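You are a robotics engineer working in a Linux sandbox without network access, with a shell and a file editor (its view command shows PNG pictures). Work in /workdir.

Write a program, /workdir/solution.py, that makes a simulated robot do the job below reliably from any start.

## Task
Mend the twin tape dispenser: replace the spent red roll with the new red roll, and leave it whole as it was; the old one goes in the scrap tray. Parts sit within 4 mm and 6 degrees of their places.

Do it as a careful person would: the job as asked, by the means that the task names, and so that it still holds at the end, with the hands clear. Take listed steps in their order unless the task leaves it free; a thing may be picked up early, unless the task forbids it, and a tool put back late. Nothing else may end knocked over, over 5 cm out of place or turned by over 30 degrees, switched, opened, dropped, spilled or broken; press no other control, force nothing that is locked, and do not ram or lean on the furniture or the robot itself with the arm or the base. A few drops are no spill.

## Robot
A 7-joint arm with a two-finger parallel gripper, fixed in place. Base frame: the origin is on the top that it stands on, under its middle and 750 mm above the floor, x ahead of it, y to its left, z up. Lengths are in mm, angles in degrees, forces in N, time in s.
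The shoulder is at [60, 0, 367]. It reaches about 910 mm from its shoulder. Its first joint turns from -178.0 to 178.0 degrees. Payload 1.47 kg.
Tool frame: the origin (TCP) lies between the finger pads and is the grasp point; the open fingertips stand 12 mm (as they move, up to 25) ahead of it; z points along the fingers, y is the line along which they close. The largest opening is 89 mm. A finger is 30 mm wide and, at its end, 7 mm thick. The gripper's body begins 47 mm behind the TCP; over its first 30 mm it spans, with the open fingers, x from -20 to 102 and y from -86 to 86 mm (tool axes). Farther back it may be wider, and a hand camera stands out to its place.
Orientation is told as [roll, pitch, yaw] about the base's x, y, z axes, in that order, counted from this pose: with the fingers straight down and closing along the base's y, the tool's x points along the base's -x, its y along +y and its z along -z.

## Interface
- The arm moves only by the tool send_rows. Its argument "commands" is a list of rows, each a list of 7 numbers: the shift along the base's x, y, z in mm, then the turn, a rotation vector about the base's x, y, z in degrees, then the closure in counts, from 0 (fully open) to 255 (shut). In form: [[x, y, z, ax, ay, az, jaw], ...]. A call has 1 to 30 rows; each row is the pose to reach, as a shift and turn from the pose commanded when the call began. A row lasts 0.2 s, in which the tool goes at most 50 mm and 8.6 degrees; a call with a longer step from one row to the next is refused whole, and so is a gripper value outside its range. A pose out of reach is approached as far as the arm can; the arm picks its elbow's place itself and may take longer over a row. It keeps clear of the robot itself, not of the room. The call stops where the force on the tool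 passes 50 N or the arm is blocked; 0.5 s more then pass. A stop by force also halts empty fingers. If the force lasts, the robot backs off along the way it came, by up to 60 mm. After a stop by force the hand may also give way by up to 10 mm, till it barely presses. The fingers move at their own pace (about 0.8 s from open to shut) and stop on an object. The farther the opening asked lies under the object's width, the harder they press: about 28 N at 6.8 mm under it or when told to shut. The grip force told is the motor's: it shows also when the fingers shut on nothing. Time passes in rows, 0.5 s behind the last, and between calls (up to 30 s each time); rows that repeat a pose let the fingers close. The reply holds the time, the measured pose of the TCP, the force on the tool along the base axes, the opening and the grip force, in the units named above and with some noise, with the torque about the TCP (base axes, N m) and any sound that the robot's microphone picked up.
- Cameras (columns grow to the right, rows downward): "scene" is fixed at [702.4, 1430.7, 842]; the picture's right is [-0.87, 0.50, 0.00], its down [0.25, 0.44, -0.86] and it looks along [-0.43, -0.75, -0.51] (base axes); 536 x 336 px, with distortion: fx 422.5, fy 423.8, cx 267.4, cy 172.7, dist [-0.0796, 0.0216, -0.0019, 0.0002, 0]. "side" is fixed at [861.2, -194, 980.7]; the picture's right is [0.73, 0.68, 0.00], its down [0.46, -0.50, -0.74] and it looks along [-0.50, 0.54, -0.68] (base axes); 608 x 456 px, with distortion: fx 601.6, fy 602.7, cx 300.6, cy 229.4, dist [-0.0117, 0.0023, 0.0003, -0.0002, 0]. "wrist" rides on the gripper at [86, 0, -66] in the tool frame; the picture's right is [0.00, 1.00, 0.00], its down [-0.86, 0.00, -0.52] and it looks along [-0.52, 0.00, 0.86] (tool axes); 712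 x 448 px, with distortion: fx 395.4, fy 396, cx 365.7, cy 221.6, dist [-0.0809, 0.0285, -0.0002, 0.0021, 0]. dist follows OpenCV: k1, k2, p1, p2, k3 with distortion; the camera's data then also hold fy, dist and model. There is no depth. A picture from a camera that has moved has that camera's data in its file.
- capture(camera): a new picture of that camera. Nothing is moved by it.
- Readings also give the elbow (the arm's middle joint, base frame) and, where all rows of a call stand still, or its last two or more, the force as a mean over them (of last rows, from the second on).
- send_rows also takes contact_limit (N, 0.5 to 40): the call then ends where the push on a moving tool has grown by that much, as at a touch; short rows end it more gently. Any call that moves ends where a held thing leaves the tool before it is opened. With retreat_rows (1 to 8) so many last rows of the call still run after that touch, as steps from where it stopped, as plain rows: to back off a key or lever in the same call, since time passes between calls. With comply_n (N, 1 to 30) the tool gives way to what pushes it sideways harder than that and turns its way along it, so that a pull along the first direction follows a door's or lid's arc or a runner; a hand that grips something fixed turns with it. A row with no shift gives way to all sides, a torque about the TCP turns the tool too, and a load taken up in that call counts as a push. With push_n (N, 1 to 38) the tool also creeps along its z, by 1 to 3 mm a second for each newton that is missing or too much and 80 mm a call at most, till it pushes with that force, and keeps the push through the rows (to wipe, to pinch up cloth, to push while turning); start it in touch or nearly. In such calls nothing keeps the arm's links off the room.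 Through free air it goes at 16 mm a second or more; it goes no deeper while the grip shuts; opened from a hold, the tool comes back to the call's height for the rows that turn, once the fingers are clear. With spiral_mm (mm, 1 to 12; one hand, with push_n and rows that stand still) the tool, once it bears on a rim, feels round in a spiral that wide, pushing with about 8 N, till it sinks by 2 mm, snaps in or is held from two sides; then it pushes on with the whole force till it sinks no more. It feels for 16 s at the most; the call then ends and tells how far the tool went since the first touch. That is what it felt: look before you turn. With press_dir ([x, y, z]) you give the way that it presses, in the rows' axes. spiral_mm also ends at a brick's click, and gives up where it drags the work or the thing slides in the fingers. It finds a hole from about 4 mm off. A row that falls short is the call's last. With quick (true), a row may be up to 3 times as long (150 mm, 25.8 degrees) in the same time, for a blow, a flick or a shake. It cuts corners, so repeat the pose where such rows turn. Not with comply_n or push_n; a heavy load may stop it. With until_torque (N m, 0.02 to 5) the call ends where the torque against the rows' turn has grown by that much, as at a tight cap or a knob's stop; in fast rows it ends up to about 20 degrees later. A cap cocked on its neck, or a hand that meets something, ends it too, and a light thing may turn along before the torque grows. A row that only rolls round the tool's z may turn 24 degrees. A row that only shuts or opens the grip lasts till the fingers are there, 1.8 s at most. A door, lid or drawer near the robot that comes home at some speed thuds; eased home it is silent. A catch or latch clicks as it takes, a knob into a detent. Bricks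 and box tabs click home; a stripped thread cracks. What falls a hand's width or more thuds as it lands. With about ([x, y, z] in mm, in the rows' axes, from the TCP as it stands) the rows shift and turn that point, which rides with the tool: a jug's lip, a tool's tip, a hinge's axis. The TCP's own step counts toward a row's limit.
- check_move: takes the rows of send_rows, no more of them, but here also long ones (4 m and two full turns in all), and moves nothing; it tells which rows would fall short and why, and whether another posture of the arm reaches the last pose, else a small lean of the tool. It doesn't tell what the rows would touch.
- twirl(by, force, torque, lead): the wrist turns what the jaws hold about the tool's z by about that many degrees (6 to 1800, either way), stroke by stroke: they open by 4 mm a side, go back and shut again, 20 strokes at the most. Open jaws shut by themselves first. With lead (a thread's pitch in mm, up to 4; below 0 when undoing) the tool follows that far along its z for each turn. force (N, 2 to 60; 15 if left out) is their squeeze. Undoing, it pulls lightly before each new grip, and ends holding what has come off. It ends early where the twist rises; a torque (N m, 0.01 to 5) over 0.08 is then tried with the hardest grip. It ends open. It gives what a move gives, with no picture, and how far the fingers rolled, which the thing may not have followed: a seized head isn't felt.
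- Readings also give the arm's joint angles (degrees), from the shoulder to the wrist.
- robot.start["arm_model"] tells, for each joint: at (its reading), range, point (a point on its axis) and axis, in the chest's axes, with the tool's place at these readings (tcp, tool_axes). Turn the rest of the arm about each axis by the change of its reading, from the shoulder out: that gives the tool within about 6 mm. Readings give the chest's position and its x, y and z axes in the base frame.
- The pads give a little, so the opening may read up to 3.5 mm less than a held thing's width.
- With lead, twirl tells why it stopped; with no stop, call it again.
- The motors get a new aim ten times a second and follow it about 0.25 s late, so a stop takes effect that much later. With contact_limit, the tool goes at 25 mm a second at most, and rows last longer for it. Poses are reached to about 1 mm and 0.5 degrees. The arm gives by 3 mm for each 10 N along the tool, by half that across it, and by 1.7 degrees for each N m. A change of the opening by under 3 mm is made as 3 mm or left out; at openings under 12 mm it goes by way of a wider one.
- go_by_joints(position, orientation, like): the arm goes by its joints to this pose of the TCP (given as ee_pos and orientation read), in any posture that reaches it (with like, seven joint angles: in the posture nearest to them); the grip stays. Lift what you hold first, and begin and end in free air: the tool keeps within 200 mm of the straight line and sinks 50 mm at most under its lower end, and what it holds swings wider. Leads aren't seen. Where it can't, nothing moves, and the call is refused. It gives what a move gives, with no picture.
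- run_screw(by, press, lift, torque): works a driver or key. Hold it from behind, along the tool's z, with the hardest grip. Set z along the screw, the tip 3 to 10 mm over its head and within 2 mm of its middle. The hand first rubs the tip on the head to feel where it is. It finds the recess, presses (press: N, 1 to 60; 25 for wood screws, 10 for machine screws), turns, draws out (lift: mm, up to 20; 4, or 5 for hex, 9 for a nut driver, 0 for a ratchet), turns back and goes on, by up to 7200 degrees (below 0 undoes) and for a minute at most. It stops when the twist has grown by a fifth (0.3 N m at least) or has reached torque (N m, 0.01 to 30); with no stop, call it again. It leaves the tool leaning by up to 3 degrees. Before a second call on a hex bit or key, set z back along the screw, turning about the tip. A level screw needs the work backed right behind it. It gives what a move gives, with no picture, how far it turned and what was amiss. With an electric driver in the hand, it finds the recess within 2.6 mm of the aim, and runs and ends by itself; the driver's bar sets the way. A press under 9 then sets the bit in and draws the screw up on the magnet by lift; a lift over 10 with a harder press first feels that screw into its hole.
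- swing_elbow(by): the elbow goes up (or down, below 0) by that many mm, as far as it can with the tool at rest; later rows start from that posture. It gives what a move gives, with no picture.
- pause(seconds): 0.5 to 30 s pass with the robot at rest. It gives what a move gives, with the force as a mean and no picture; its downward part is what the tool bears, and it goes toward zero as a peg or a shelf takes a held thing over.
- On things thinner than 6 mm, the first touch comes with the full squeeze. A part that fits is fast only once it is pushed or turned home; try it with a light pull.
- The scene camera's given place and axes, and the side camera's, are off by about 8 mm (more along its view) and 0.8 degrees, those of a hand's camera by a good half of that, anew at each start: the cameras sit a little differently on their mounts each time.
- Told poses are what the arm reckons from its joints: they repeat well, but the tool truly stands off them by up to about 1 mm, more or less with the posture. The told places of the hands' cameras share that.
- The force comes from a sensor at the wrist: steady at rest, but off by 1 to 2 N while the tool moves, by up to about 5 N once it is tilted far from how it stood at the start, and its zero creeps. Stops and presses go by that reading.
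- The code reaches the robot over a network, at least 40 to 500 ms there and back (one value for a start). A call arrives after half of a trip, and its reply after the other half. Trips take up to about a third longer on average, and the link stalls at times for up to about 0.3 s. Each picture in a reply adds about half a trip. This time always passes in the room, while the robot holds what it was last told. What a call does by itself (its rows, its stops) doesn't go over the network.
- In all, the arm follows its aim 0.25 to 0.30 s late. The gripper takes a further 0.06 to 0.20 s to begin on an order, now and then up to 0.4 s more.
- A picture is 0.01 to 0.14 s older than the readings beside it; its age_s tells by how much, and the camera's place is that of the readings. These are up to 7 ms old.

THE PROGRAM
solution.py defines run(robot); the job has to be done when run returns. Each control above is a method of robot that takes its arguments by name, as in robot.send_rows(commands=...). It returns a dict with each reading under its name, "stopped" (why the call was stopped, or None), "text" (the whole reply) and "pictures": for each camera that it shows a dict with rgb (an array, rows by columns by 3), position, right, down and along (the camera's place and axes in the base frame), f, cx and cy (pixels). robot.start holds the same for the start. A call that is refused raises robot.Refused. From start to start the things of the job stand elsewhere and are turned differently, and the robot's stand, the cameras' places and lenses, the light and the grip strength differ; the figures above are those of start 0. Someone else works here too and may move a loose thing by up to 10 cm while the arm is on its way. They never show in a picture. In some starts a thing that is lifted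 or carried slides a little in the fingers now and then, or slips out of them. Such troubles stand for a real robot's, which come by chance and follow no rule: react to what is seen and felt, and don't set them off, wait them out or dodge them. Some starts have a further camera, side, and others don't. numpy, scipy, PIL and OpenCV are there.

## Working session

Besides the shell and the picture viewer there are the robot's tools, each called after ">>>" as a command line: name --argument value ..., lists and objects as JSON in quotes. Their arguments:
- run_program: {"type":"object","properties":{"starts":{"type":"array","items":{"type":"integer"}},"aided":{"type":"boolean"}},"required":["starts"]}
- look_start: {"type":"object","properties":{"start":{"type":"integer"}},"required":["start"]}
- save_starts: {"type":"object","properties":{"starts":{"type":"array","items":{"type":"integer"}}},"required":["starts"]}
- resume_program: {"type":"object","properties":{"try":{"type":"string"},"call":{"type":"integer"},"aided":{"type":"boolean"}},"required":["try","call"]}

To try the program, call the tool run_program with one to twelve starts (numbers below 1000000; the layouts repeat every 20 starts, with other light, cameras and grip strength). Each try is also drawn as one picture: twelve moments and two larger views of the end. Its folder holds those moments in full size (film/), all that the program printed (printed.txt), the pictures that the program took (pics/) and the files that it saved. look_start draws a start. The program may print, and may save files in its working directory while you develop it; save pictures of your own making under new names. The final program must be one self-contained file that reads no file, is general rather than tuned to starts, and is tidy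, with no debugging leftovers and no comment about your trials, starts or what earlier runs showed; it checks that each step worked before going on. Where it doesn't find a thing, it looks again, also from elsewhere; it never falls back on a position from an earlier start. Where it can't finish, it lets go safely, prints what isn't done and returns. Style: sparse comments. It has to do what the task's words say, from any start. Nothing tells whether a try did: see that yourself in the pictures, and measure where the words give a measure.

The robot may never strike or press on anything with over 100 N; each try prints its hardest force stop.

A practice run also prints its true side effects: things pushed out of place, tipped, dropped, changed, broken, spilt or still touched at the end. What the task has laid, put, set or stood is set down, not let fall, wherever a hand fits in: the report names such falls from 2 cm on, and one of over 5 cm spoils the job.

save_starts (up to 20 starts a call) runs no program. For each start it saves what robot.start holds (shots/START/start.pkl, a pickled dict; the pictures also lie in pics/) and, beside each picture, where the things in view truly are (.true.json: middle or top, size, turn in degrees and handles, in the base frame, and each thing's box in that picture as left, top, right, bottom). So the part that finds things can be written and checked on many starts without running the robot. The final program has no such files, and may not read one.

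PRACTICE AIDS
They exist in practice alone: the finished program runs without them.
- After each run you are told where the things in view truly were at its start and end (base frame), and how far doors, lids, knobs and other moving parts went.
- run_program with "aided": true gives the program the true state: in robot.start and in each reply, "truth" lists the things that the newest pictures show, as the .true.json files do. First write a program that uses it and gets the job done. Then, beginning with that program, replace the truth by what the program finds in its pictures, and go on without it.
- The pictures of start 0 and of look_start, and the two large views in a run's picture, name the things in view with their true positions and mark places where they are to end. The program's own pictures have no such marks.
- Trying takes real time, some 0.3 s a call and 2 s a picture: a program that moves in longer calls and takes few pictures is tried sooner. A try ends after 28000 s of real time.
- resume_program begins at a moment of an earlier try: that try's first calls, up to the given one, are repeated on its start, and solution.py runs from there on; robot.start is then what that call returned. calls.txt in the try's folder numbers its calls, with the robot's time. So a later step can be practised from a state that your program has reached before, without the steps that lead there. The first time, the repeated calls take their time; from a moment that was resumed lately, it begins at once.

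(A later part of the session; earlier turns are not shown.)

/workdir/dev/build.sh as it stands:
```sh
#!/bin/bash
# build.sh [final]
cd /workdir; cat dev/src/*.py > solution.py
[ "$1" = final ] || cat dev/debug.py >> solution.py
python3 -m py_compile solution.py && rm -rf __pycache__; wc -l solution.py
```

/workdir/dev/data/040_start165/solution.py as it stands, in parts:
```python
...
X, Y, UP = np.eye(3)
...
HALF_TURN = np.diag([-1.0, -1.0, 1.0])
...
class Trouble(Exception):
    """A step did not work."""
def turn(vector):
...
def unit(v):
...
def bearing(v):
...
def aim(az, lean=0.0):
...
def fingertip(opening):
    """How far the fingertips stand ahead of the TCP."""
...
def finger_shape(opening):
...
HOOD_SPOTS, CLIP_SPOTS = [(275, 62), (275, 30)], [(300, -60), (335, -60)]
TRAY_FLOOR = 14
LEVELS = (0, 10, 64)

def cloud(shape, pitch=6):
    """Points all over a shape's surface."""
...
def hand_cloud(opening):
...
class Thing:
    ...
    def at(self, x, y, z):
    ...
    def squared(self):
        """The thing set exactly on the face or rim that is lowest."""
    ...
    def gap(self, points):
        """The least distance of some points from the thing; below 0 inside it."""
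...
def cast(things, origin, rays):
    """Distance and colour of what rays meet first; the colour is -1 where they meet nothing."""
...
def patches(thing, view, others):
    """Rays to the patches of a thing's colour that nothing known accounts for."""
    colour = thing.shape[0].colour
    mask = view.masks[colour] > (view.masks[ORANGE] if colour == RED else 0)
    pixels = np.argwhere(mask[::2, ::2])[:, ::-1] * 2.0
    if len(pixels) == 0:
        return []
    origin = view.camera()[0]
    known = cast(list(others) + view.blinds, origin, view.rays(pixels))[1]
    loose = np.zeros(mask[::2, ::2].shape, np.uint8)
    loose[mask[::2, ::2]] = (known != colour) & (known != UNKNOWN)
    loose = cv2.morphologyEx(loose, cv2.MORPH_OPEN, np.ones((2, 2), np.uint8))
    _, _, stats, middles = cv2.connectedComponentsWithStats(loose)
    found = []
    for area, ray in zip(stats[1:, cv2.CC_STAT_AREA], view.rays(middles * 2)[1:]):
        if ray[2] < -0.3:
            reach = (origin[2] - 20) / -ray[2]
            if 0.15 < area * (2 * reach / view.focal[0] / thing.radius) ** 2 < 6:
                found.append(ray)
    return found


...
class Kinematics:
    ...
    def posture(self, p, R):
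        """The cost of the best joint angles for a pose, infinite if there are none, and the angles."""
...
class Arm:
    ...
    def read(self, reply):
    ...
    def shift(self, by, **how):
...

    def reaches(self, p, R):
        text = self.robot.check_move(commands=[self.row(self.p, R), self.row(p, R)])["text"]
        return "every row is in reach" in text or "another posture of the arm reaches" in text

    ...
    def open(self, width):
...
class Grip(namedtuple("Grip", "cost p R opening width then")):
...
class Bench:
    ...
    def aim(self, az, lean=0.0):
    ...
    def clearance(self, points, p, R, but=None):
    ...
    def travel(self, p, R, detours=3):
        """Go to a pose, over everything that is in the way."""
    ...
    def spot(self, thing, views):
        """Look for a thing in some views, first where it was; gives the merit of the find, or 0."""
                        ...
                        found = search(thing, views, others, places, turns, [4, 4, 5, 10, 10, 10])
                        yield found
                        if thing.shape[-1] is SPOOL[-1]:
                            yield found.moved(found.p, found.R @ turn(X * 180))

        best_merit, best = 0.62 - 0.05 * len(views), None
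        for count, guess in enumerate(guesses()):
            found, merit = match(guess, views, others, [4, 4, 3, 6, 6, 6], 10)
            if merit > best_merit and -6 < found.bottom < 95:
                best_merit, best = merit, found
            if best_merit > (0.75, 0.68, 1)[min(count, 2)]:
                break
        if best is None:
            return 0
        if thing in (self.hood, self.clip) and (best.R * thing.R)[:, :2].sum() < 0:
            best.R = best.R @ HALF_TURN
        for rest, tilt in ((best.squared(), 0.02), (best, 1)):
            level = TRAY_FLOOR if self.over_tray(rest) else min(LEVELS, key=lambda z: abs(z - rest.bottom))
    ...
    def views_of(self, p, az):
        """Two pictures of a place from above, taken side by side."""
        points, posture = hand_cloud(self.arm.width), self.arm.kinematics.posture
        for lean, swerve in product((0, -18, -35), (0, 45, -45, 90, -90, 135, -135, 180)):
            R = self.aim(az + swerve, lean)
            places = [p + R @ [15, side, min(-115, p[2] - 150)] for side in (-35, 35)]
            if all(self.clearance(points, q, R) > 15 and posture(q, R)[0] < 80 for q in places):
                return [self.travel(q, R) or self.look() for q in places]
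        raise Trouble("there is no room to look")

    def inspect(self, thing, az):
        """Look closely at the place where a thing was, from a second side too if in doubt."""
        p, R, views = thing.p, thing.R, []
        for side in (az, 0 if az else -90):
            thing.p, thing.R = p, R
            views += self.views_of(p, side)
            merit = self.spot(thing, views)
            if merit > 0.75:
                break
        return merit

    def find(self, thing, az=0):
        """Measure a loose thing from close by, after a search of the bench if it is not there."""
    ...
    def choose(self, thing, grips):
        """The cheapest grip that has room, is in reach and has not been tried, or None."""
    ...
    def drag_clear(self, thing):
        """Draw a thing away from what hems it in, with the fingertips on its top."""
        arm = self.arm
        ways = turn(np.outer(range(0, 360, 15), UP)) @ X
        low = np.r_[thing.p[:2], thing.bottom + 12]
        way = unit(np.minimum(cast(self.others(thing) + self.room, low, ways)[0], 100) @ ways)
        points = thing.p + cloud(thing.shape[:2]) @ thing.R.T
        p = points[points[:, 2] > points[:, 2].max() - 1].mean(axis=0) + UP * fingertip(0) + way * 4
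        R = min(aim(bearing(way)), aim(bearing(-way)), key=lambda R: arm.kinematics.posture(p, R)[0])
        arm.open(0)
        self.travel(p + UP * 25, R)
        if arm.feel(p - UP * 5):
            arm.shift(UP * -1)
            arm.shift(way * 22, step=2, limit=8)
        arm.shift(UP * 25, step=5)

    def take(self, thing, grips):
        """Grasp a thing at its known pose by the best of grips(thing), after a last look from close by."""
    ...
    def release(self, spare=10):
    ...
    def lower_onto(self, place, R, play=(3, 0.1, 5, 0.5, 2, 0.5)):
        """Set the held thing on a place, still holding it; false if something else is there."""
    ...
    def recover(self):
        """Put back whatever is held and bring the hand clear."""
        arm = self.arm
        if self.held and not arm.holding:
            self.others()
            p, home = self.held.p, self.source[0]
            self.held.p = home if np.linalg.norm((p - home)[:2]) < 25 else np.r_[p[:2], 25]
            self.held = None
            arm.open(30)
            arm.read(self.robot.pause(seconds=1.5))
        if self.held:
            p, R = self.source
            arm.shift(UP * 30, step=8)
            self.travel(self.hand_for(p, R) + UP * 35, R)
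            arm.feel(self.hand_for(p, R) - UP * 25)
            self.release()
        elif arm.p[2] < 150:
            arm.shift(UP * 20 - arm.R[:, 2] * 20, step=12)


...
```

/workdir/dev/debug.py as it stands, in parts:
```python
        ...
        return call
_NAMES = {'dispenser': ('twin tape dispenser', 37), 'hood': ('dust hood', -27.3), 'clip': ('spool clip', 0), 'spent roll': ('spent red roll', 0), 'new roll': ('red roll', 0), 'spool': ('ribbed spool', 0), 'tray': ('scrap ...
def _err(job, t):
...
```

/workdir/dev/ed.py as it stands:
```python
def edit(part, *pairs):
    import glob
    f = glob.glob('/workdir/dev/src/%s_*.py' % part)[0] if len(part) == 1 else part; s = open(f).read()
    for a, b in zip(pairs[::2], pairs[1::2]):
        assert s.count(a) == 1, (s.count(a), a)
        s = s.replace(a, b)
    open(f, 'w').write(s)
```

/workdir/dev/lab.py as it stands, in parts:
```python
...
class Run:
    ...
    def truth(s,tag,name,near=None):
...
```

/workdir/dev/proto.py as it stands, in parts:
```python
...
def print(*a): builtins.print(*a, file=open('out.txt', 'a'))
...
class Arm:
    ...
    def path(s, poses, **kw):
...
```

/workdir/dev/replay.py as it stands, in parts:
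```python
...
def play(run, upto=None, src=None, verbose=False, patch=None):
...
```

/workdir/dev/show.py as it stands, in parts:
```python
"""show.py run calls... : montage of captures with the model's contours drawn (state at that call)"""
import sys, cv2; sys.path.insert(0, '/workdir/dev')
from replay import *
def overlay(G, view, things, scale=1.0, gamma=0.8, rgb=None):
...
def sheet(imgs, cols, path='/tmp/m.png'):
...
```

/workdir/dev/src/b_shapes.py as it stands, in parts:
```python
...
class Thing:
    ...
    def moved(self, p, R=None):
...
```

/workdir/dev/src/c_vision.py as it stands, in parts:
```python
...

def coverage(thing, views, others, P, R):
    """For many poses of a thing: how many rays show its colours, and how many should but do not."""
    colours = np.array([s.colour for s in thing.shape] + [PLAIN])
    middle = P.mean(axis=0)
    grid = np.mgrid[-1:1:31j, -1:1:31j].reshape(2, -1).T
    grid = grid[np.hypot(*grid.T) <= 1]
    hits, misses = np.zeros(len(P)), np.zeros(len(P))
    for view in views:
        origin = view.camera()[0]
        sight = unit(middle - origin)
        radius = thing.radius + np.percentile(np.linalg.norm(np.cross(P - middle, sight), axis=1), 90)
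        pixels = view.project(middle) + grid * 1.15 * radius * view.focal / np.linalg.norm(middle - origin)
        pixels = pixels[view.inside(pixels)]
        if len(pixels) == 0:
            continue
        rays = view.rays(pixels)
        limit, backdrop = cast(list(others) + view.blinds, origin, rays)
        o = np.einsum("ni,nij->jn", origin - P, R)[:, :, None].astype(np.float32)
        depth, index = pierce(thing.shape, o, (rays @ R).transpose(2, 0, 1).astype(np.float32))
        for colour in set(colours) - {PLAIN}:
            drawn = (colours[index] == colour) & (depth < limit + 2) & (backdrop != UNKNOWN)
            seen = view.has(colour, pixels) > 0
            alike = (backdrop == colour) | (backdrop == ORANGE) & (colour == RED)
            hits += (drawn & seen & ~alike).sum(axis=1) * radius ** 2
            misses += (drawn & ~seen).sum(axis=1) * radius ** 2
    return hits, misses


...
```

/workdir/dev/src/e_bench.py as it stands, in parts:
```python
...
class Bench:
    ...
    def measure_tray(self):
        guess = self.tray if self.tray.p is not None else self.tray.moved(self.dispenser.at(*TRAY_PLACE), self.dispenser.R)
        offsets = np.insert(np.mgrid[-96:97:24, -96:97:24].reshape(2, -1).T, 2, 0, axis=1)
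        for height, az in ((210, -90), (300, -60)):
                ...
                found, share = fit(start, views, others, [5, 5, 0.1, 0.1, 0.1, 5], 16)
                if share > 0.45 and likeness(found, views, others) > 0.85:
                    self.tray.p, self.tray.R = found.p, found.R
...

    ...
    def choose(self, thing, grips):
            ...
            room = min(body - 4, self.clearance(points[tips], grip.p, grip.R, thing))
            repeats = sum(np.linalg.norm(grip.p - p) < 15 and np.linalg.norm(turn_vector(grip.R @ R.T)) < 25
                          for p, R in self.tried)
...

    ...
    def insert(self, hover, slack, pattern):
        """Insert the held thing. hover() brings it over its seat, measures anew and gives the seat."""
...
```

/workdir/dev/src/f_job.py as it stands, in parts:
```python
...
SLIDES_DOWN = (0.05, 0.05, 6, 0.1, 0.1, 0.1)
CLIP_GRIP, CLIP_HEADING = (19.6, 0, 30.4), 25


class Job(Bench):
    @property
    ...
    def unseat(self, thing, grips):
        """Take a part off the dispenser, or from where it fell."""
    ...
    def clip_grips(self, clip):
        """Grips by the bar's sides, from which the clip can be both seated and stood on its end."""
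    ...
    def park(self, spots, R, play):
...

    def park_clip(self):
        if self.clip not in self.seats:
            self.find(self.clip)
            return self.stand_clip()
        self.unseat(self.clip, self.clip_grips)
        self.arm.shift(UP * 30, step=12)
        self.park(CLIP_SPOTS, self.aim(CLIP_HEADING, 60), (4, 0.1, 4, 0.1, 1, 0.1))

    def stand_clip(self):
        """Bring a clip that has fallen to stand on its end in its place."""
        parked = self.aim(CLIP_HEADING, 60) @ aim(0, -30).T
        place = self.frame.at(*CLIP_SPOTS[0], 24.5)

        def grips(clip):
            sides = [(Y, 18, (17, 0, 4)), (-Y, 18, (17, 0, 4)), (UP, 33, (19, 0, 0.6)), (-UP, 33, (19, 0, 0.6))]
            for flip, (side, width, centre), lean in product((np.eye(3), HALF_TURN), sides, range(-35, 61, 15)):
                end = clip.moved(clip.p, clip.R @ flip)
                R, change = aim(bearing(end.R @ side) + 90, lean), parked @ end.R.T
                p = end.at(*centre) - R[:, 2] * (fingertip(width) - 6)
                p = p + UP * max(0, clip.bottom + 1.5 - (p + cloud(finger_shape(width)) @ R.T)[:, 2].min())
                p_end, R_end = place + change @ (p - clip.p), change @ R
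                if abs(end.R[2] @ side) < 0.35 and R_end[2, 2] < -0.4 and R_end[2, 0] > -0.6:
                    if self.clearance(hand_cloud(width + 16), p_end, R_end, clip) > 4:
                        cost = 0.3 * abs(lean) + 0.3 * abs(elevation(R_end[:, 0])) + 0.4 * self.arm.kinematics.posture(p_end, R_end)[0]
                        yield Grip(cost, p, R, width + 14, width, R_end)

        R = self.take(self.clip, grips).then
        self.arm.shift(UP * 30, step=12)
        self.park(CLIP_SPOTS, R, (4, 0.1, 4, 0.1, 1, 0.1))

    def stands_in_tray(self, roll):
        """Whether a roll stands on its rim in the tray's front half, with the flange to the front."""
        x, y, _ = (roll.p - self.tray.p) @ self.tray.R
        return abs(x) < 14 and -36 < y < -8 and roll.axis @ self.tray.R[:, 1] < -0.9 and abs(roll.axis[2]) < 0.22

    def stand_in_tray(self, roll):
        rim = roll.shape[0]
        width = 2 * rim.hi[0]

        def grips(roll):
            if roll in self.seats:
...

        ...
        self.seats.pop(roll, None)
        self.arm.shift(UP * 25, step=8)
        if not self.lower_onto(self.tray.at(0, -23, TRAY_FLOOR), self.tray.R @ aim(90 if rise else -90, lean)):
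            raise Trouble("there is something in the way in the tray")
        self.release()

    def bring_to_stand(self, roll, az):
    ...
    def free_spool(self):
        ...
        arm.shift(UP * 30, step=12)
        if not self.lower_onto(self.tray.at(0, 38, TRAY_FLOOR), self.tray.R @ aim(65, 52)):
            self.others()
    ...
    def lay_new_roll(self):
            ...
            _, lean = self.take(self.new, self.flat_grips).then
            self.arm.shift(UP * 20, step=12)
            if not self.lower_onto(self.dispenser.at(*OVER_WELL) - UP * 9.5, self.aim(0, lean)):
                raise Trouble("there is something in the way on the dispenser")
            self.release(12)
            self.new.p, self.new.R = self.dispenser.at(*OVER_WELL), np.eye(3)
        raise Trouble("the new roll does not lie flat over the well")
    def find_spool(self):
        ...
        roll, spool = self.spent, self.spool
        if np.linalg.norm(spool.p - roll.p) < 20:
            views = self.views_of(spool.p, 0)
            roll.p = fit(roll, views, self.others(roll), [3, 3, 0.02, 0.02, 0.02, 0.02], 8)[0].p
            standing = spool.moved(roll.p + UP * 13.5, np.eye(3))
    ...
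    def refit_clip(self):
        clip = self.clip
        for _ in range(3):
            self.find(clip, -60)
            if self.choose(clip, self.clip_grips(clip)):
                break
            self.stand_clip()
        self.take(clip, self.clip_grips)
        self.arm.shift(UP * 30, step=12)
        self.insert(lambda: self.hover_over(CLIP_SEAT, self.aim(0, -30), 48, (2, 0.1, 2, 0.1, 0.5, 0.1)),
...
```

View /tmp/m.png

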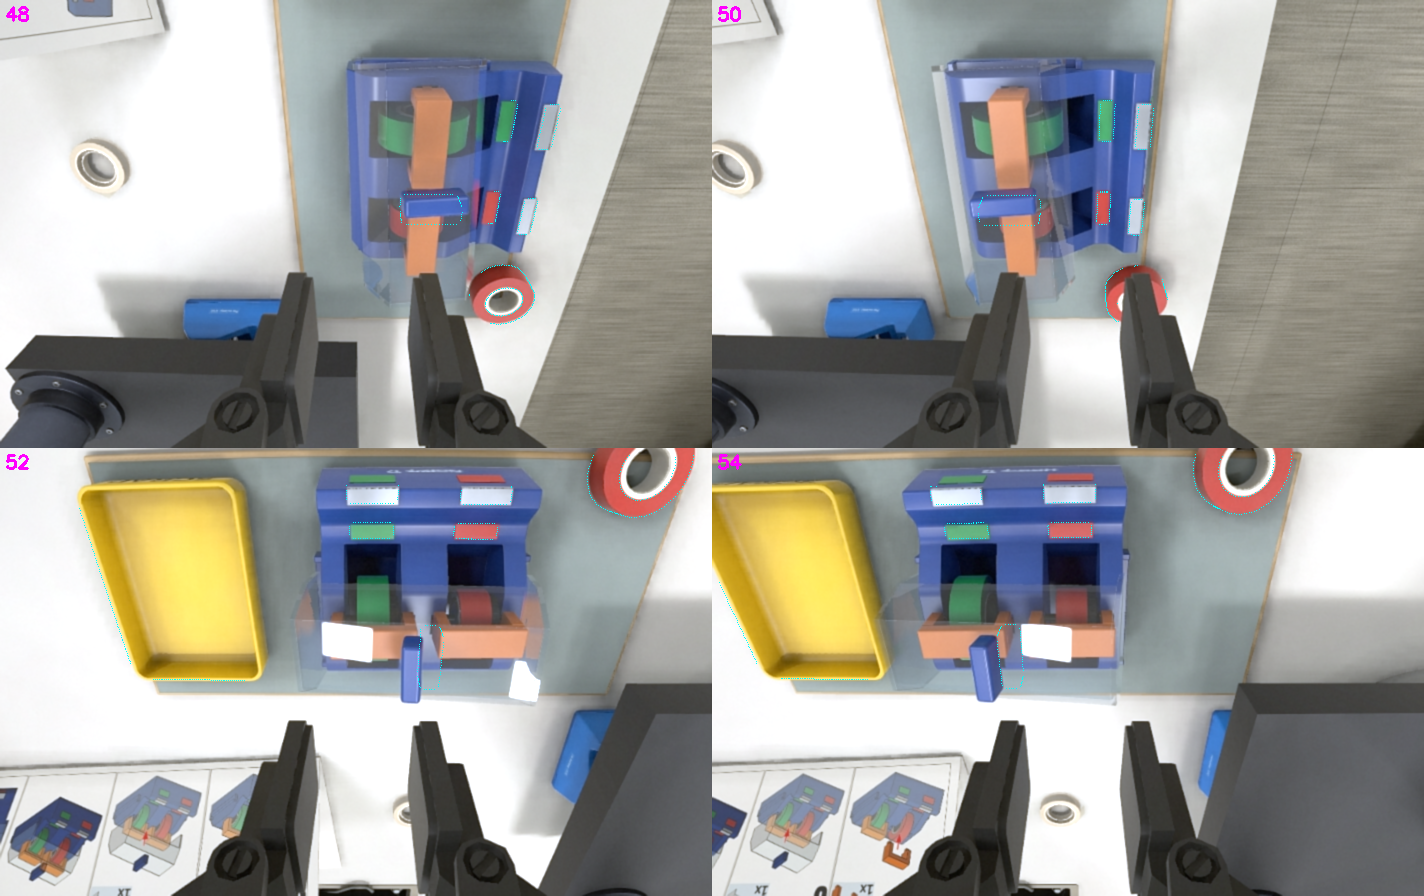

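```bash
cd /workdir && cat > /tmp/t.py <<'E'
import sys; sys.path.insert(0,'/workdir/dev')
from replay import *
from show import overlay, sheet
np.set_printoptions(precision=2, suppress=True, linewidth=200)
rec=[]
def patch(G):
    sp=G['Bench'].spot
    def f(s,t,v):
        rec.append((t,t.moved(t.p),list(v),[o.moved(o.p) for o in s.others(t)])); return sp(s,t,v)
    G['Bench'].spot=f
G=play('040_start169',54,patch=patch); J=G['JOB']
print(J.robot.truth['dust hood'])
for t,prior,views,others in rec[-2:]:
    print(len(views), prior.p)
    for name,g in (('prior',prior),('search',G['search'](prior,views,others,prior.p[None],np.tile(prior.R,(10,1,1)),[6,6,3,14,14,14])),('search2',G['search'](prior,views,others,prior.p[None]+np.outer([0,8,16],[0,0,1]),np.tile(prior.R,(4,1,1)),[6,6,5,8,8,8])),('true',prior.moved(prior.p+J.dispenser.R@[10,2,13]))):
        f,share=G['fit'](g,views,others,[4,4,3,6,6,6],10)
        print(name,(g.p-J.dispenser.p)@J.dispenser.R,'->',(f.p-J.dispenser.p)@J.dispenser.R,G['turn_vector'](J.dispenser.R.T@f.R),share,G['likeness'](f,views,others),G['coverage'](f,views,others,f.p[None],f.R[None]),f.radius**2*20, f.bottom)
sheet([overlay(G,v,[f]+others,1.0) for v in views],2)
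E
python3 /tmp/t.py
```

```text
[{'name': 'dust hood', 'centre': [177.0, 366.0, 90.0], 'size': [132.0, 70.0, 70.0], 'yaw': 92.0, 'tilt': 10, 'foot_top_z': [42.0, 138.0]}]
2 [179.1 359.9 104.3]
prior [ -0.   20.7 104.3] -> [  3.9  20.6 103.4] [2.  4.1 1.9] 0.32575757575757575 0.7464788732394366 (array([84259.4]), array([28616.4])) 6359.199999999999 35.36843487890286
search [  8.3  21.1 114.1] -> [  8.5  22.4 115.7] [-5.8 26.   5.5] 0.5378787878787878 0.9568965517241378 (array([70587.1]), array([3179.6])) 6359.199999999999 28.22952019155167
search2 [  3.1  21.4 104.6] -> [  2.7  20.1 105.3] [ 6.2 26.2 -0.1] 0.41605839416058393 0.9206349206349207 (array([73766.7]), array([6359.2])) 6359.199999999999 17.001737671346078
true [ 10.   22.7 117.3] -> [ 12.3  21.3 117.3] [2.3 3.1 2.2] 0.4696969696969697 0.6805111821086262 (array([67725.5]), array([31796.])) 6359.199999999999 50.24173124485125
4 [179.1 359.9 104.3]
prior [ -0.   20.7 104.3] -> [ 0.  19.8 96.7] [ 2.5 -1.3  1.3] 0.19090909090909092 0.39888423988842403 (array([90936.6]), array([137040.8])) 6359.199999999999 31.41352331206025
search [ 10.   22.4 115.3] -> [ 10.7  21.4 115.6] [0.2 9.2 1.8] 0.673992673992674 0.8284789644012945 (array([162795.5]), array([33703.8])) 6359.199999999999 43.37938157225682
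search2 [  9.7  20.8 115.4] -> [ 10.7  21.2 115.7] [ 6.1 10.5  1.6] 0.6900369003690037 0.8442622950819673 (array([163749.4]), array([30206.2])) 6359.199999999999 39.07953992859841
true [ 10.   22.7 117.3] -> [ 10.9  21.5 115.4] [2.6 6.5 1.1] 0.6666666666666666 0.8172920065252854 (array([159298.]), array([35611.5])) 6359.199999999999 44.536636037887746
```

```bash
cd /workdir && cp -r dev/src dev/keep/src_040 && cat > /tmp/e.py <<'E'
import sys; sys.path.insert(0,'/workdir/dev')
from ed import edit
src=open('/workdir/dev/src/f_job.py').read()
a=src.index('    def park_clip(self):'); b=src.index('    def stands_in_tray(self, roll):')
new='''    def park_clip(self):
        if self.clip not in self.seats:
            self.right_clip()
        self.unseat(self.clip, self.clip_grips)
        self.arm.shift(UP * 30, step=12)
        self.park(CLIP_SPOTS, self.aim(CLIP_HEADING, 60), (4, 0.1, 4, 0.1, 1, 0.1))

    def put_in_tray(self, y, R, spare=10):
        self.arm.shift(UP * 25, step=8)
        if not self.lower_onto(self.tray.at(0, y, TRAY_FLOOR), R):
            raise Trouble("there is something in the way in the tray")
        self.release(spare)

    def righting_grips(self, clip):
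        """Grips on a fallen clip. Each one's `then` holds the hand's axes for setting it down in the tray."""
        standing = self.tray.R @ aim(65, 60) @ aim(0, -30).T
        for flip, (side, width, centre), lean in product((np.eye(3), HALF_TURN), CLIP_SIDES, range(-30, 61, 30)):
            end = clip.moved(clip.p, clip.R @ flip)
            if abs(end.R[2] @ side) > 0.35:
                continue
            R = aim(bearing(end.R @ side) + 90, lean)
            p = end.at(*centre) - R[:, 2] * (fingertip(width) - 6)
            p += UP * max(0, clip.bottom + 1.5 - (p + cloud(finger_shape(width)) @ R.T)[:, 2].min())
            lying = self.tray.R @ turn(UP * (65 - bearing(end.R[:, 0]))) @ end.squared().R
            turned = [(50, turn(UP * angle) @ standing) for angle in (90, 180, 270)]
            for cost, axes in [(0, standing), *turned, (100, lying)]:
                change, rest = axes @ end.R.T, end.moved(np.zeros(3), axes)
                p_end = self.tray.at(0, TRAY_FRONT, TRAY_FLOOR - rest.bottom) + change @ (p - clip.p)
                R_end = change @ R
                if R_end[2, 2] < -0.4 and R_end[2, 0] > -0.6 and abs(R_end[2, 1]) < 0.4:
                    if self.clearance(hand_cloud(width + 16), p_end, R_end, clip) > 0.5:
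                        cost += 0.2 * abs(lean) + 0.4 * self.arm.kinematics.posture(p_end, R_end)[0]
                        yield Grip(cost, p, R, width + 14, width, R_end)

    def right_clip(self):
        """Find the loose clip; if it has fallen, tip and turn it till its bar can be taken."""
        for _ in range(4):
            self.find(self.clip, -60)
            if self.choose(self.clip, self.clip_grips(self.clip)):
                return
            self.put_in_tray(TRAY_FRONT, self.take(self.clip, self.righting_grips).then, 16)
        raise Trouble("the clip does not stay on its end")

'''
open('/workdir/dev/src/f_job.py','w').write(src[:a]+new+src[b:])
edit('f','''        self.arm.shift(UP * 25, step=8)
        if not self.lower_onto(self.tray.at(0, -23, TRAY_FLOOR), self.tray.R @ aim(90 if rise else -90, lean)):
            raise Trouble("there is something in the way in the tray")
        self.release()
''','''        self.put_in_tray(TRAY_FRONT, self.tray.R @ aim(90 if rise else -90, lean))
''','''        clip = self.clip
        for _ in range(3):
            self.find(clip, -60)
            if self.choose(clip, self.clip_grips(clip)):
                break
            self.stand_clip()
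        self.take(clip, self.clip_grips)
''','''        self.right_clip()
        self.take(self.clip, self.clip_grips)
''','''            self.arm.shift(UP * 20, step=12)
            if not self.lower_onto(self.tray.at(0, 35, TRAY_FLOOR), self.tray.R @ aim(90, lean)):
                raise Trouble("there is something in the way in the tray")
            self.release()
''','''            self.put_in_tray(TRAY_BACK, self.tray.R @ aim(90, lean))
''','self.tray.at(0, 38, TRAY_FLOOR)','self.tray.at(0, TRAY_BACK, TRAY_FLOOR)',
'''CLIP_GRIP, CLIP_HEADING = (19.6, 0, 30.4), 25
''','''CLIP_GRIP, CLIP_HEADING = (19.6, 0, 30.4), 25
CLIP_SIDES = [(sign * axis, width, centre) for sign in (1, -1)
              for axis, width, centre in ((X, 49, (0, 0, 4)), (Y, 18, (17, 0, 4)), (UP, 33, (19, 0, 0.6)))]
''')
edit('b','TRAY_FLOOR = 14\n','TRAY_FLOOR, TRAY_FRONT, TRAY_BACK = 14, -23, 38\n')
edit('e','''            if merit > best_merit and -6 < found.bottom < 95:
''','''            on_leaflet = self.room[-1].gap(found.p[None]) < 0
            if merit > best_merit and -6 < found.bottom < 95 and not on_leaflet:
''','''        """Two pictures of a place from above, taken side by side."""''','''        """Two pictures of a place from above, taken side by side; none if there is no room."""''',
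'''        raise Trouble("there is no room to look")
''','''        return []
''','''            merit = self.spot(thing, views)
''','''            merit = self.spot(thing, views) if views else 0
''','''        way = unit(np.minimum(cast(self.others(thing) + self.room, low, ways)[0], 100) @ ways)
''','''        free = np.minimum(cast(self.others(thing) + self.room, low, ways)[0], 100) @ ways
        way = unit(free + 200 * unit((self.frame.at(90, 20, 0) - low) * [1, 1, 0]))
''','''        arm.open(0)
        self.travel(p + UP * 25, R)
''','''        if not arm.reaches(p, R):
            return
        arm.open(0)
        self.travel(p + UP * 25, R)
''','''        elif arm.p[2] < 150:
            arm.shift(UP * 20 - arm.R[:, 2] * 20, step=12)
''','''        elif arm.p[2] < 150:
            arm.retreat()
''')
edit('d','''    def reaches(self, p, R):''','''    def retreat(self):
        """Draw the hand up and back, and toward the middle of its range if it is at a limit."""
        back = UP * 20 - self.R[:, 2] * 20
        try:
            self.shift(back, step=12)
        except Trouble:
            self.shift(back + unit(self.p * [1, 1, 0]) * np.sign(450 - np.hypot(*self.p[:2])) * 30, step=12)

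    def reaches(self, p, R):''')
edit('f','''        if np.linalg.norm(spool.p - roll.p) < 20:
            views = self.views_of(spool.p, 0)
''','''        if np.linalg.norm(spool.p - roll.p) < 20 and (views := self.views_of(spool.p, 0)):
''')
E
python3 /tmp/e.py && dev/build.sh && cat > /tmp/t.py <<'E'
import sys,time; sys.path.insert(0,'/workdir/dev')
from replay import *
np.set_printoptions(precision=1, suppress=True, linewidth=200)
for run,upto in (('040_start165',100),('040_start167',101),('040_start168',75)):
    O=play(run,upto); J0=O['JOB']
    G={'REPLAY':True,'__name__':'s'}; exec(open('/workdir/solution.py').read(),G)
    J=J0; J.__class__=G['Job']
    for t in J.things+J.room: t.__class__=G['Thing']
    J.arm.reaches=lambda p,R: True
    c=J.clip; print(run,(c.p-J.dispenser.p)@J.dispenser.R, (J.dispenser.R.T@c.R).round(2).tolist())
    for k in range(4):
        J.robot=type('R',(),{'n':0,'t':0,'truth':{}})()
        if J.choose(c,J.clip_grips(c)): print('done'); break
        t0=time.time(); gs=list(J.righting_grips(c)); g=J.choose(c,gs); print(len(gs),time.time()-t0)
        if not g: print('none'); break
        f=lambda R:(round(G['wrap'](G['bearing'](R[:,1])+90-J.yaw)),round(G['elevation'](R[:,0])))
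        c.R=g.then@g.R.T@c.R; c.p=np.zeros(3); c.p=J.tray.at(0,-23,14-c.bottom)
        print('cost',round(g.cost),'w',g.width,f(g.R),'->',f(g.then),(J.dispenser.R.T@c.R).round(2).tolist())
E
python3 /tmp/t.py
```

```text
1555 solution.py
stop: end 101
040_start165 [249.4 -82.5  17.2] [[-1.0, 0.08, 0.0], [0.08, 1.0, 0.0], [-0.0, 0.0, -1.0]]
18 2.1449763774871826
cost 105 w 18 (-5, 0) -> (65, 0) [[-0.43, -0.9, -0.0], [-0.9, 0.43, -0.0], [0.0, 0.0, -1.0]]
18 0.8158161640167236
cost 111 w 18 (65, 0) -> (65, 0) [[-0.43, -0.9, -0.0], [-0.9, 0.43, -0.0], [0.0, 0.0, -1.0]]
18 0.7482438087463379
cost 111 w 18 (-115, 0) -> (-115, 0) [[-0.43, -0.9, -0.0], [-0.9, 0.43, -0.0], [0.0, 0.0, -1.0]]
18 0.7316441535949707
cost 111 w 18 (-115, 0) -> (-115, 0) [[-0.43, -0.9, -0.0], [-0.9, 0.43, -0.0], [0.0, 0.0, -1.0]]
stop: end 102
040_start167 [252.1 -60.4  17.2] [[-0.99, 0.11, 0.0], [0.11, 0.99, 0.0], [-0.0, 0.0, -1.0]]
18 0.833338737487793
none
stop: end 76
040_start168 [-149.2   15.7   18.9] [[0.99, -0.0, 0.12], [0.12, 0.0, -0.99], [0.0, 1.0, 0.0]]
15 0.9481894969940186
cost 214 w 49 (97, 30) -> (-26, 30) [[-0.43, 0.0, -0.9], [-0.9, 0.0, 0.43], [0.0, 1.0, 0.0]]
15 0.9409034252166748
cost 122 w 33 (-116, -30) -> (-116, -30) [[-0.43, 0.0, -0.9], [-0.9, 0.0, 0.43], [0.0, 1.0, 0.0]]
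15 0.9255650043487549
cost 122 w 33 (-116, -30) -> (-116, -30) [[-0.43, 0.0, -0.9], [-0.9, 0.0, 0.43], [0.0, 1.0, 0.0]]
15 0.9479944705963135
cost 122 w 33 (-116, -30) -> (-116, -30) [[-0.43, 0.0, -0.9], [-0.9, 0.0, 0.43], [0.0, 1.0, 0.0]]
```

```bash
cd /workdir && cat >> /tmp/t.py <<'E'
    if run=='040_start165':
        cl=J.clearance
        def f2(points,p,R,but=None):
            pts=p+points@R.T
            r=sorted((round(t.gap(pts),1),t.name) for t in J.others(J.held,but)+J.room)
            print(f(R),(p-J.tray.p)@J.tray.R,r[:2]); return cl(points,p,R,but)
        J.clearance=f2; gs=list(J.righting_grips(c)); print([round(g.cost,0) for g in gs]); print([(t.name,(t.p-J.dispenser.p)@J.dispenser.R) for t in J.others()]);break
E
python3 /tmp/t.py | tail -48
```

```text
(155, 30) [  7.7 -26.6  43.8] [(np.float64(-0.8), 'tray'), (np.float64(8.3), 'ground')]
(155, 60) [ 13.3 -29.2  41.1] [(np.float64(-5.1), 'hood'), (np.float64(-0.9), 'tray')]
(-115, 60) [ 6.2 -9.8 65.1] [(np.float64(-31.8), 'leaflet'), (np.float64(2.4), 'hood')]
(-25, 60) [-13.2 -16.8  65.1] [(np.float64(-5.1), 'green roll'), (np.float64(-2.5), 'green clip')]
(65, 60) [ -6.2 -36.2  65.1] [(np.float64(14.5), 'tray'), (np.float64(27.1), 'dispenser')]
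(155, 60) [ 13.2 -29.2  65.1] [(np.float64(8.9), 'hood'), (np.float64(12.3), 'tray')]
(65, -30) [11.3  1.1 45.8] [(np.float64(-19.4), 'hood'), (np.float64(0.4), 'tray')]
(65, 0) [ 7.2 -7.6 46.5] [(np.float64(3.1), 'tray'), (np.float64(11.5), 'ground')]
(65, 30) [  3.1 -16.3  45.8] [(np.float64(2.1), 'tray'), (np.float64(6.2), 'ground')]
(65, 60) [  0.1 -22.7  42.2] [(np.float64(-0.4), 'tray'), (np.float64(5.9), 'ground')]
(-25, -30) [  7.7 -26.6  43.8] [(np.float64(-0.8), 'tray'), (np.float64(2.9), 'hood')]
(-25, 0) [  0.  -23.   44.1] [(np.float64(-0.4), 'tray'), (np.float64(14.0), 'ground')]
(-25, 30) [ -7.7 -19.4  43.8] [(np.float64(-0.2), 'tray'), (np.float64(8.3), 'ground')]
(-25, 60) [-13.3 -16.8  41.1] [(np.float64(-8.8), 'green roll'), (np.float64(-6.4), 'dispenser')]
(-115, -30) [  3.1 -16.3  45.8] [(np.float64(2.1), 'tray'), (np.float64(6.2), 'ground')]
(-115, 0) [ 7.2 -7.6 46.5] [(np.float64(3.1), 'tray'), (np.float64(11.5), 'ground')]
(-115, 30) [11.3  1.1 45.8] [(np.float64(0.4), 'tray'), (np.float64(5.3), 'hood')]
(65, -30) [  4.7 -13.   72.2] [(np.float64(6.9), 'hood'), (np.float64(19.0), 'tray')]
(155, -30) [-10.  -18.3  72.2] [(np.float64(-8.6), 'green roll'), (np.float64(-2.4), 'green clip')]
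(-115, -30) [ -4.7 -33.   72.2] [(np.float64(19.0), 'tray'), (np.float64(32.5), 'ground')]
(-25, -30) [ 10.  -27.7  72.2] [(np.float64(16.2), 'tray'), (np.float64(20.4), 'hood')]
(-115, 60) [14.2  7.5 42.2] [(np.float64(-56.9), 'leaflet'), (np.float64(-14.8), 'hood')]
(155, -30) [ -7.7 -19.4  43.8] [(np.float64(-7.8), 'green roll'), (np.float64(-6.9), 'dispenser')]
(155, 0) [ -0.  -23.   44.1] [(np.float64(-0.4), 'tray'), (np.float64(4.6), 'green clip')]
(155, 30) [  7.7 -26.6  43.8] [(np.float64(-0.8), 'tray'), (np.float64(8.3), 'ground')]
(155, 60) [ 13.3 -29.2  41.1] [(np.float64(-5.1), 'hood'), (np.float64(-0.9), 'tray')]
(-115, 60) [ 6.2 -9.8 65.1] [(np.float64(-31.8), 'leaflet'), (np.float64(2.4), 'hood')]
(-25, 60) [-13.2 -16.8  65.1] [(np.float64(-5.1), 'green roll'), (np.float64(-2.5), 'green clip')]
(65, 60) [ -6.2 -36.2  65.1] [(np.float64(14.5), 'tray'), (np.float64(27.1), 'dispenser')]
(155, 60) [ 13.2 -29.2  65.1] [(np.float64(8.9), 'hood'), (np.float64(12.3), 'tray')]
(65, -30) [11.3  1.1 45.8] [(np.float64(-19.4), 'hood'), (np.float64(0.4), 'tray')]
(65, 0) [ 7.2 -7.6 46.5] [(np.float64(3.1), 'tray'), (np.float64(11.5), 'ground')]
(65, 30) [  3.1 -16.3  45.8] [(np.float64(2.1), 'tray'), (np.float64(6.2), 'ground')]
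(65, 60) [  0.1 -22.7  42.2] [(np.float64(-0.4), 'tray'), (np.float64(5.9), 'ground')]
(-25, -30) [  7.7 -26.6  43.8] [(np.float64(-0.8), 'tray'), (np.float64(3.0), 'hood')]
(-25, 0) [ -0.  -23.   44.1] [(np.float64(-0.4), 'tray'), (np.float64(14.0), 'ground')]
(-25, 30) [ -7.7 -19.4  43.8] [(np.float64(-0.2), 'tray'), (np.float64(8.3), 'ground')]
(-25, 60) [-13.3 -16.8  41.1] [(np.float64(-8.8), 'green roll'), (np.float64(-6.4), 'dispenser')]
(-115, -30) [  3.1 -16.3  45.8] [(np.float64(2.1), 'tray'), (np.float64(6.2), 'ground')]
(-115, 0) [ 7.2 -7.6 46.5] [(np.float64(3.1), 'tray'), (np.float64(11.5), 'ground')]
(-115, 30) [11.3  1.1 45.8] [(np.float64(0.4), 'tray'), (np.float64(5.3), 'hood')]
(65, -30) [  4.7 -13.   72.2] [(np.float64(6.9), 'hood'), (np.float64(19.0), 'tray')]
(155, -30) [-10.  -18.3  72.2] [(np.float64(-8.6), 'green roll'), (np.float64(-2.4), 'green clip')]
(-115, -30) [ -4.7 -33.   72.2] [(np.float64(19.0), 'tray'), (np.float64(32.5), 'ground')]
(-25, -30) [ 10.  -27.7  72.2] [(np.float64(16.2), 'tray'), (np.float64(20.4), 'hood')]
(-115, 60) [14.2  7.5 42.2] [(np.float64(-56.9), 'leaflet'), (np.float64(-14.8), 'hood')]
[np.float64(56.0), inf, np.float64(100.0), np.float64(106.0), np.float64(106.0), np.float64(100.0), np.float64(12.0), np.float64(62.0), np.float64(62.0), np.float64(56.0), inf, np.float64(100.0), np.float64(106.0), np.float64(106.0), np.float64(100.0), np.float64(12.0), np.float64(62.0), np.float64(62.0)]
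[('dispenser', array([0., 0., 0.])), ('tray', array([162.7,   8.1,   0. ])), ('new roll', array([-148.3,  -60. ,   19.5])), ('hood', array([276.4,  59.6,  61.6])), ('clip', array([162.5, -14.9,  31.2])), ('spent roll', array([-31.,  20.,  54.])), ('green roll', array([31., 20., 54.])), ('green clip', array([31., 20., 74.]))]
```

```bash
cd /workdir && cat > /tmp/t.py <<'E'
import sys,time; sys.path.insert(0,'/workdir/dev')
from replay import *
np.set_printoptions(precision=1, suppress=True, linewidth=200)
for run,upto in (('040_start165',100),('040_start167',101),('040_start168',75)):
    O=play(run,upto); J0=O['JOB']
    G={'REPLAY':True,'__name__':'s'}; exec(open('/workdir/solution.py').read(),G)
    J=J0; J.__class__=G['Job']
    for t in J.things+J.room: t.__class__=G['Thing']
    J.arm.reaches=lambda p,R: True
    c=J.clip; print(run,(c.p-J.dispenser.p)@J.dispenser.R, (J.dispenser.R.T@c.R).round(2).tolist())
    f=lambda R:(round(G['wrap'](G['bearing'](R[:,1])+90-J.yaw)),round(G['elevation'](R[:,0])))
    for k in range(4):
        J.robot=type('R',(),{'n':0,'t':0,'truth':{}})()
        if J.choose(c,J.clip_grips(c)): print('done'); break
        t0=time.time(); gs=list(J.righting_grips(c)); g=J.choose(c,gs); print(len(gs),round(time.time()-t0,1))
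        if k<2 and len(sys.argv)>1:
          for h in gs:
            if h.cost<90:
                P=G['hand_cloud'](h.opening); tips=P[:,2]>-5; pts=h.p+P@h.R.T
                r=lambda q:min((round(float(t.gap(q)),1),t.name) for t in J.others(c)+J.room)
                print('    ',round(h.cost),h.width,f(h.R),f(h.then),r(pts[tips]),r(pts[~tips]),J.arm.kinematics.posture(h.p,h.R)[0])
        if not g: print('none'); break
        c.R=g.then@g.R.T@c.R; c.p=np.zeros(3); c.p=J.tray.at(0,-23,14-c.bottom)
        print('cost',round(g.cost),'w',g.width,f(g.R),'->',f(g.then),(J.dispenser.R.T@c.R).round(2).tolist())
E
python3 /tmp/t.py v
```

```text
stop: end 101
040_start165 [249.4 -82.5  17.2] [[-1.0, 0.08, 0.0], [0.08, 1.0, 0.0], [-0.0, 0.0, -1.0]]
18 2.3
     56 18 (175, -30) (65, 60) (-0.1, 'tray') (-0.7, 'tray') 0
     12 18 (-5, 60) (65, -30) (-0.9, 'ground') (-1.0, 'tray') 80
     62 18 (-5, 60) (-115, -30) (-0.9, 'ground') (-1.0, 'tray') 80
     62 18 (-5, 60) (-25, -30) (-0.9, 'ground') (-1.0, 'tray') 80
     56 18 (-5, -30) (65, 60) (2.0, 'ground') (20.5, 'ground') inf
     12 18 (175, 60) (65, -30) (1.8, 'ground') (19.1, 'ground') inf
     62 18 (175, 60) (-115, -30) (1.8, 'ground') (19.1, 'ground') inf
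     62 18 (175, 60) (-25, -30) (1.8, 'ground') (19.1, 'ground') inf
cost 105 w 18 (-5, 0) -> (65, 0) [[-0.43, -0.9, -0.0], [-0.9, 0.43, -0.0], [0.0, 0.0, -1.0]]
18 0.8
     56 18 (-115, -30) (65, 60) (-0.7, 'tray') (8.9, 'tray') 0
     12 18 (65, 60) (65, -30) (-1.2, 'tray') (-0.4, 'tray') 0
     62 18 (65, 60) (-115, -30) (-1.2, 'tray') (-0.4, 'tray') 0
     62 18 (65, 60) (-25, -30) (-1.2, 'tray') (-0.4, 'tray') 0
     56 18 (65, -30) (65, 60) (1.1, 'tray') (-19.4, 'hood') 0
     12 18 (-115, 60) (65, -30) (-0.8, 'tray') (-56.9, 'leaflet') 0
     62 18 (-115, 60) (-115, -30) (-0.8, 'tray') (-56.9, 'leaflet') 0
     62 18 (-115, 60) (-25, -30) (-0.8, 'tray') (-56.9, 'leaflet') 0
cost 111 w 18 (65, 0) -> (65, 0) [[-0.43, -0.9, -0.0], [-0.9, 0.43, -0.0], [0.0, 0.0, -1.0]]
18 0.8
cost 111 w 18 (-115, 0) -> (-115, 0) [[-0.43, -0.9, -0.0], [-0.9, 0.43, -0.0], [0.0, 0.0, -1.0]]
18 0.9
cost 111 w 18 (-115, 0) -> (-115, 0) [[-0.43, -0.9, -0.0], [-0.9, 0.43, -0.0], [0.0, 0.0, -1.0]]
stop: end 102
040_start167 [252.1 -60.4  17.2] [[-0.99, 0.11, 0.0], [0.11, 0.99, 0.0], [-0.0, 0.0, -1.0]]
18 0.8
     56 18 (174, -30) (64, 60) (-0.4, 'ground') (-1.0, 'tray') 17.40451933400368
     12 18 (-6, 60) (64, -30) (-0.9, 'ground') (-1.2, 'tray') 80
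     62 18 (-6, 60) (-116, -30) (-0.9, 'ground') (-1.2, 'tray') 80
     62 18 (-6, 60) (-26, -30) (-0.9, 'ground') (-1.2, 'tray') 80
     56 18 (-6, -30) (64, 60) (2.0, 'ground') (-1.2, 'hood') inf
     12 18 (174, 60) (64, -30) (1.8, 'ground') (0.6, 'hood') inf
     62 18 (174, 60) (-116, -30) (1.8, 'ground') (0.6, 'hood') inf
     62 18 (174, 60) (-26, -30) (1.8, 'ground') (0.6, 'hood') inf
none
stop: end 76
040_start168 [-149.2   15.7   18.9] [[0.99, -0.0, 0.12], [0.12, 0.0, -0.99], [0.0, 1.0, 0.0]]
15 0.9
     66 33 (7, -30) (64, 60) (2.7, 'ground') (-13.4, 'dispenser') 0
     62 33 (-173, 60) (-116, -30) (2.2, 'ground') (-13.8, 'dispenser') 45
     62 33 (-173, 60) (-26, -30) (2.2, 'ground') (-13.8, 'dispenser') 45
     62 33 (-173, 60) (64, -30) (2.2, 'ground') (-13.8, 'dispenser') 45
     12 33 (7, 60) (-26, -30) (2.2, 'ground') (-69.6, 'stand') 30.984935285437132
     62 33 (7, 60) (64, -30) (2.2, 'ground') (-69.6, 'stand') 30.984935285437132
     62 33 (7, 60) (-116, -30) (2.2, 'ground') (-69.6, 'stand') 30.984935285437132
     66 33 (-173, -30) (64, 60) (2.7, 'ground') (-68.2, 'stand') 206.35177965278245
cost 214 w 49 (97, 30) -> (-26, 30) [[-0.43, 0.0, -0.9], [-0.9, 0.0, 0.43], [0.0, 1.0, 0.0]]
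15 0.9
     66 33 (-116, -30) (64, 60) (-0.7, 'tray') (5.2, 'tray') 0
     62 33 (64, 60) (-116, -30) (-1.0, 'tray') (-0.5, 'tray') 34.468063786345624
     62 33 (64, 60) (-26, -30) (-1.0, 'tray') (-0.5, 'tray') 34.468063786345624
     62 33 (64, 60) (64, -30) (-1.0, 'tray') (-0.5, 'tray') 34.468063786345624
     12 33 (-116, 60) (-26, -30) (-0.8, 'tray') (-58.2, 'leaflet') 0
     62 33 (-116, 60) (64, -30) (-0.8, 'tray') (-58.2, 'leaflet') 0
     62 33 (-116, 60) (-116, -30) (-0.8, 'tray') (-58.2, 'leaflet') 0
     66 33 (64, -30) (64, 60) (-0.2, 'tray') (-20.8, 'hood') 0
cost 122 w 33 (-116, -30) -> (-116, -30) [[-0.43, 0.0, -0.9], [-0.9, 0.0, 0.43], [0.0, 1.0, 0.0]]
15 0.9
cost 122 w 33 (-116, -30) -> (-116, -30) [[-0.43, 0.0, -0.9], [-0.9, 0.0, 0.43], [0.0, 1.0, 0.0]]
15 0.9
cost 122 w 33 (-116, -30) -> (-116, -30) [[-0.43, 0.0, -0.9], [-0.9, 0.0, 0.43], [0.0, 1.0, 0.0]]
```

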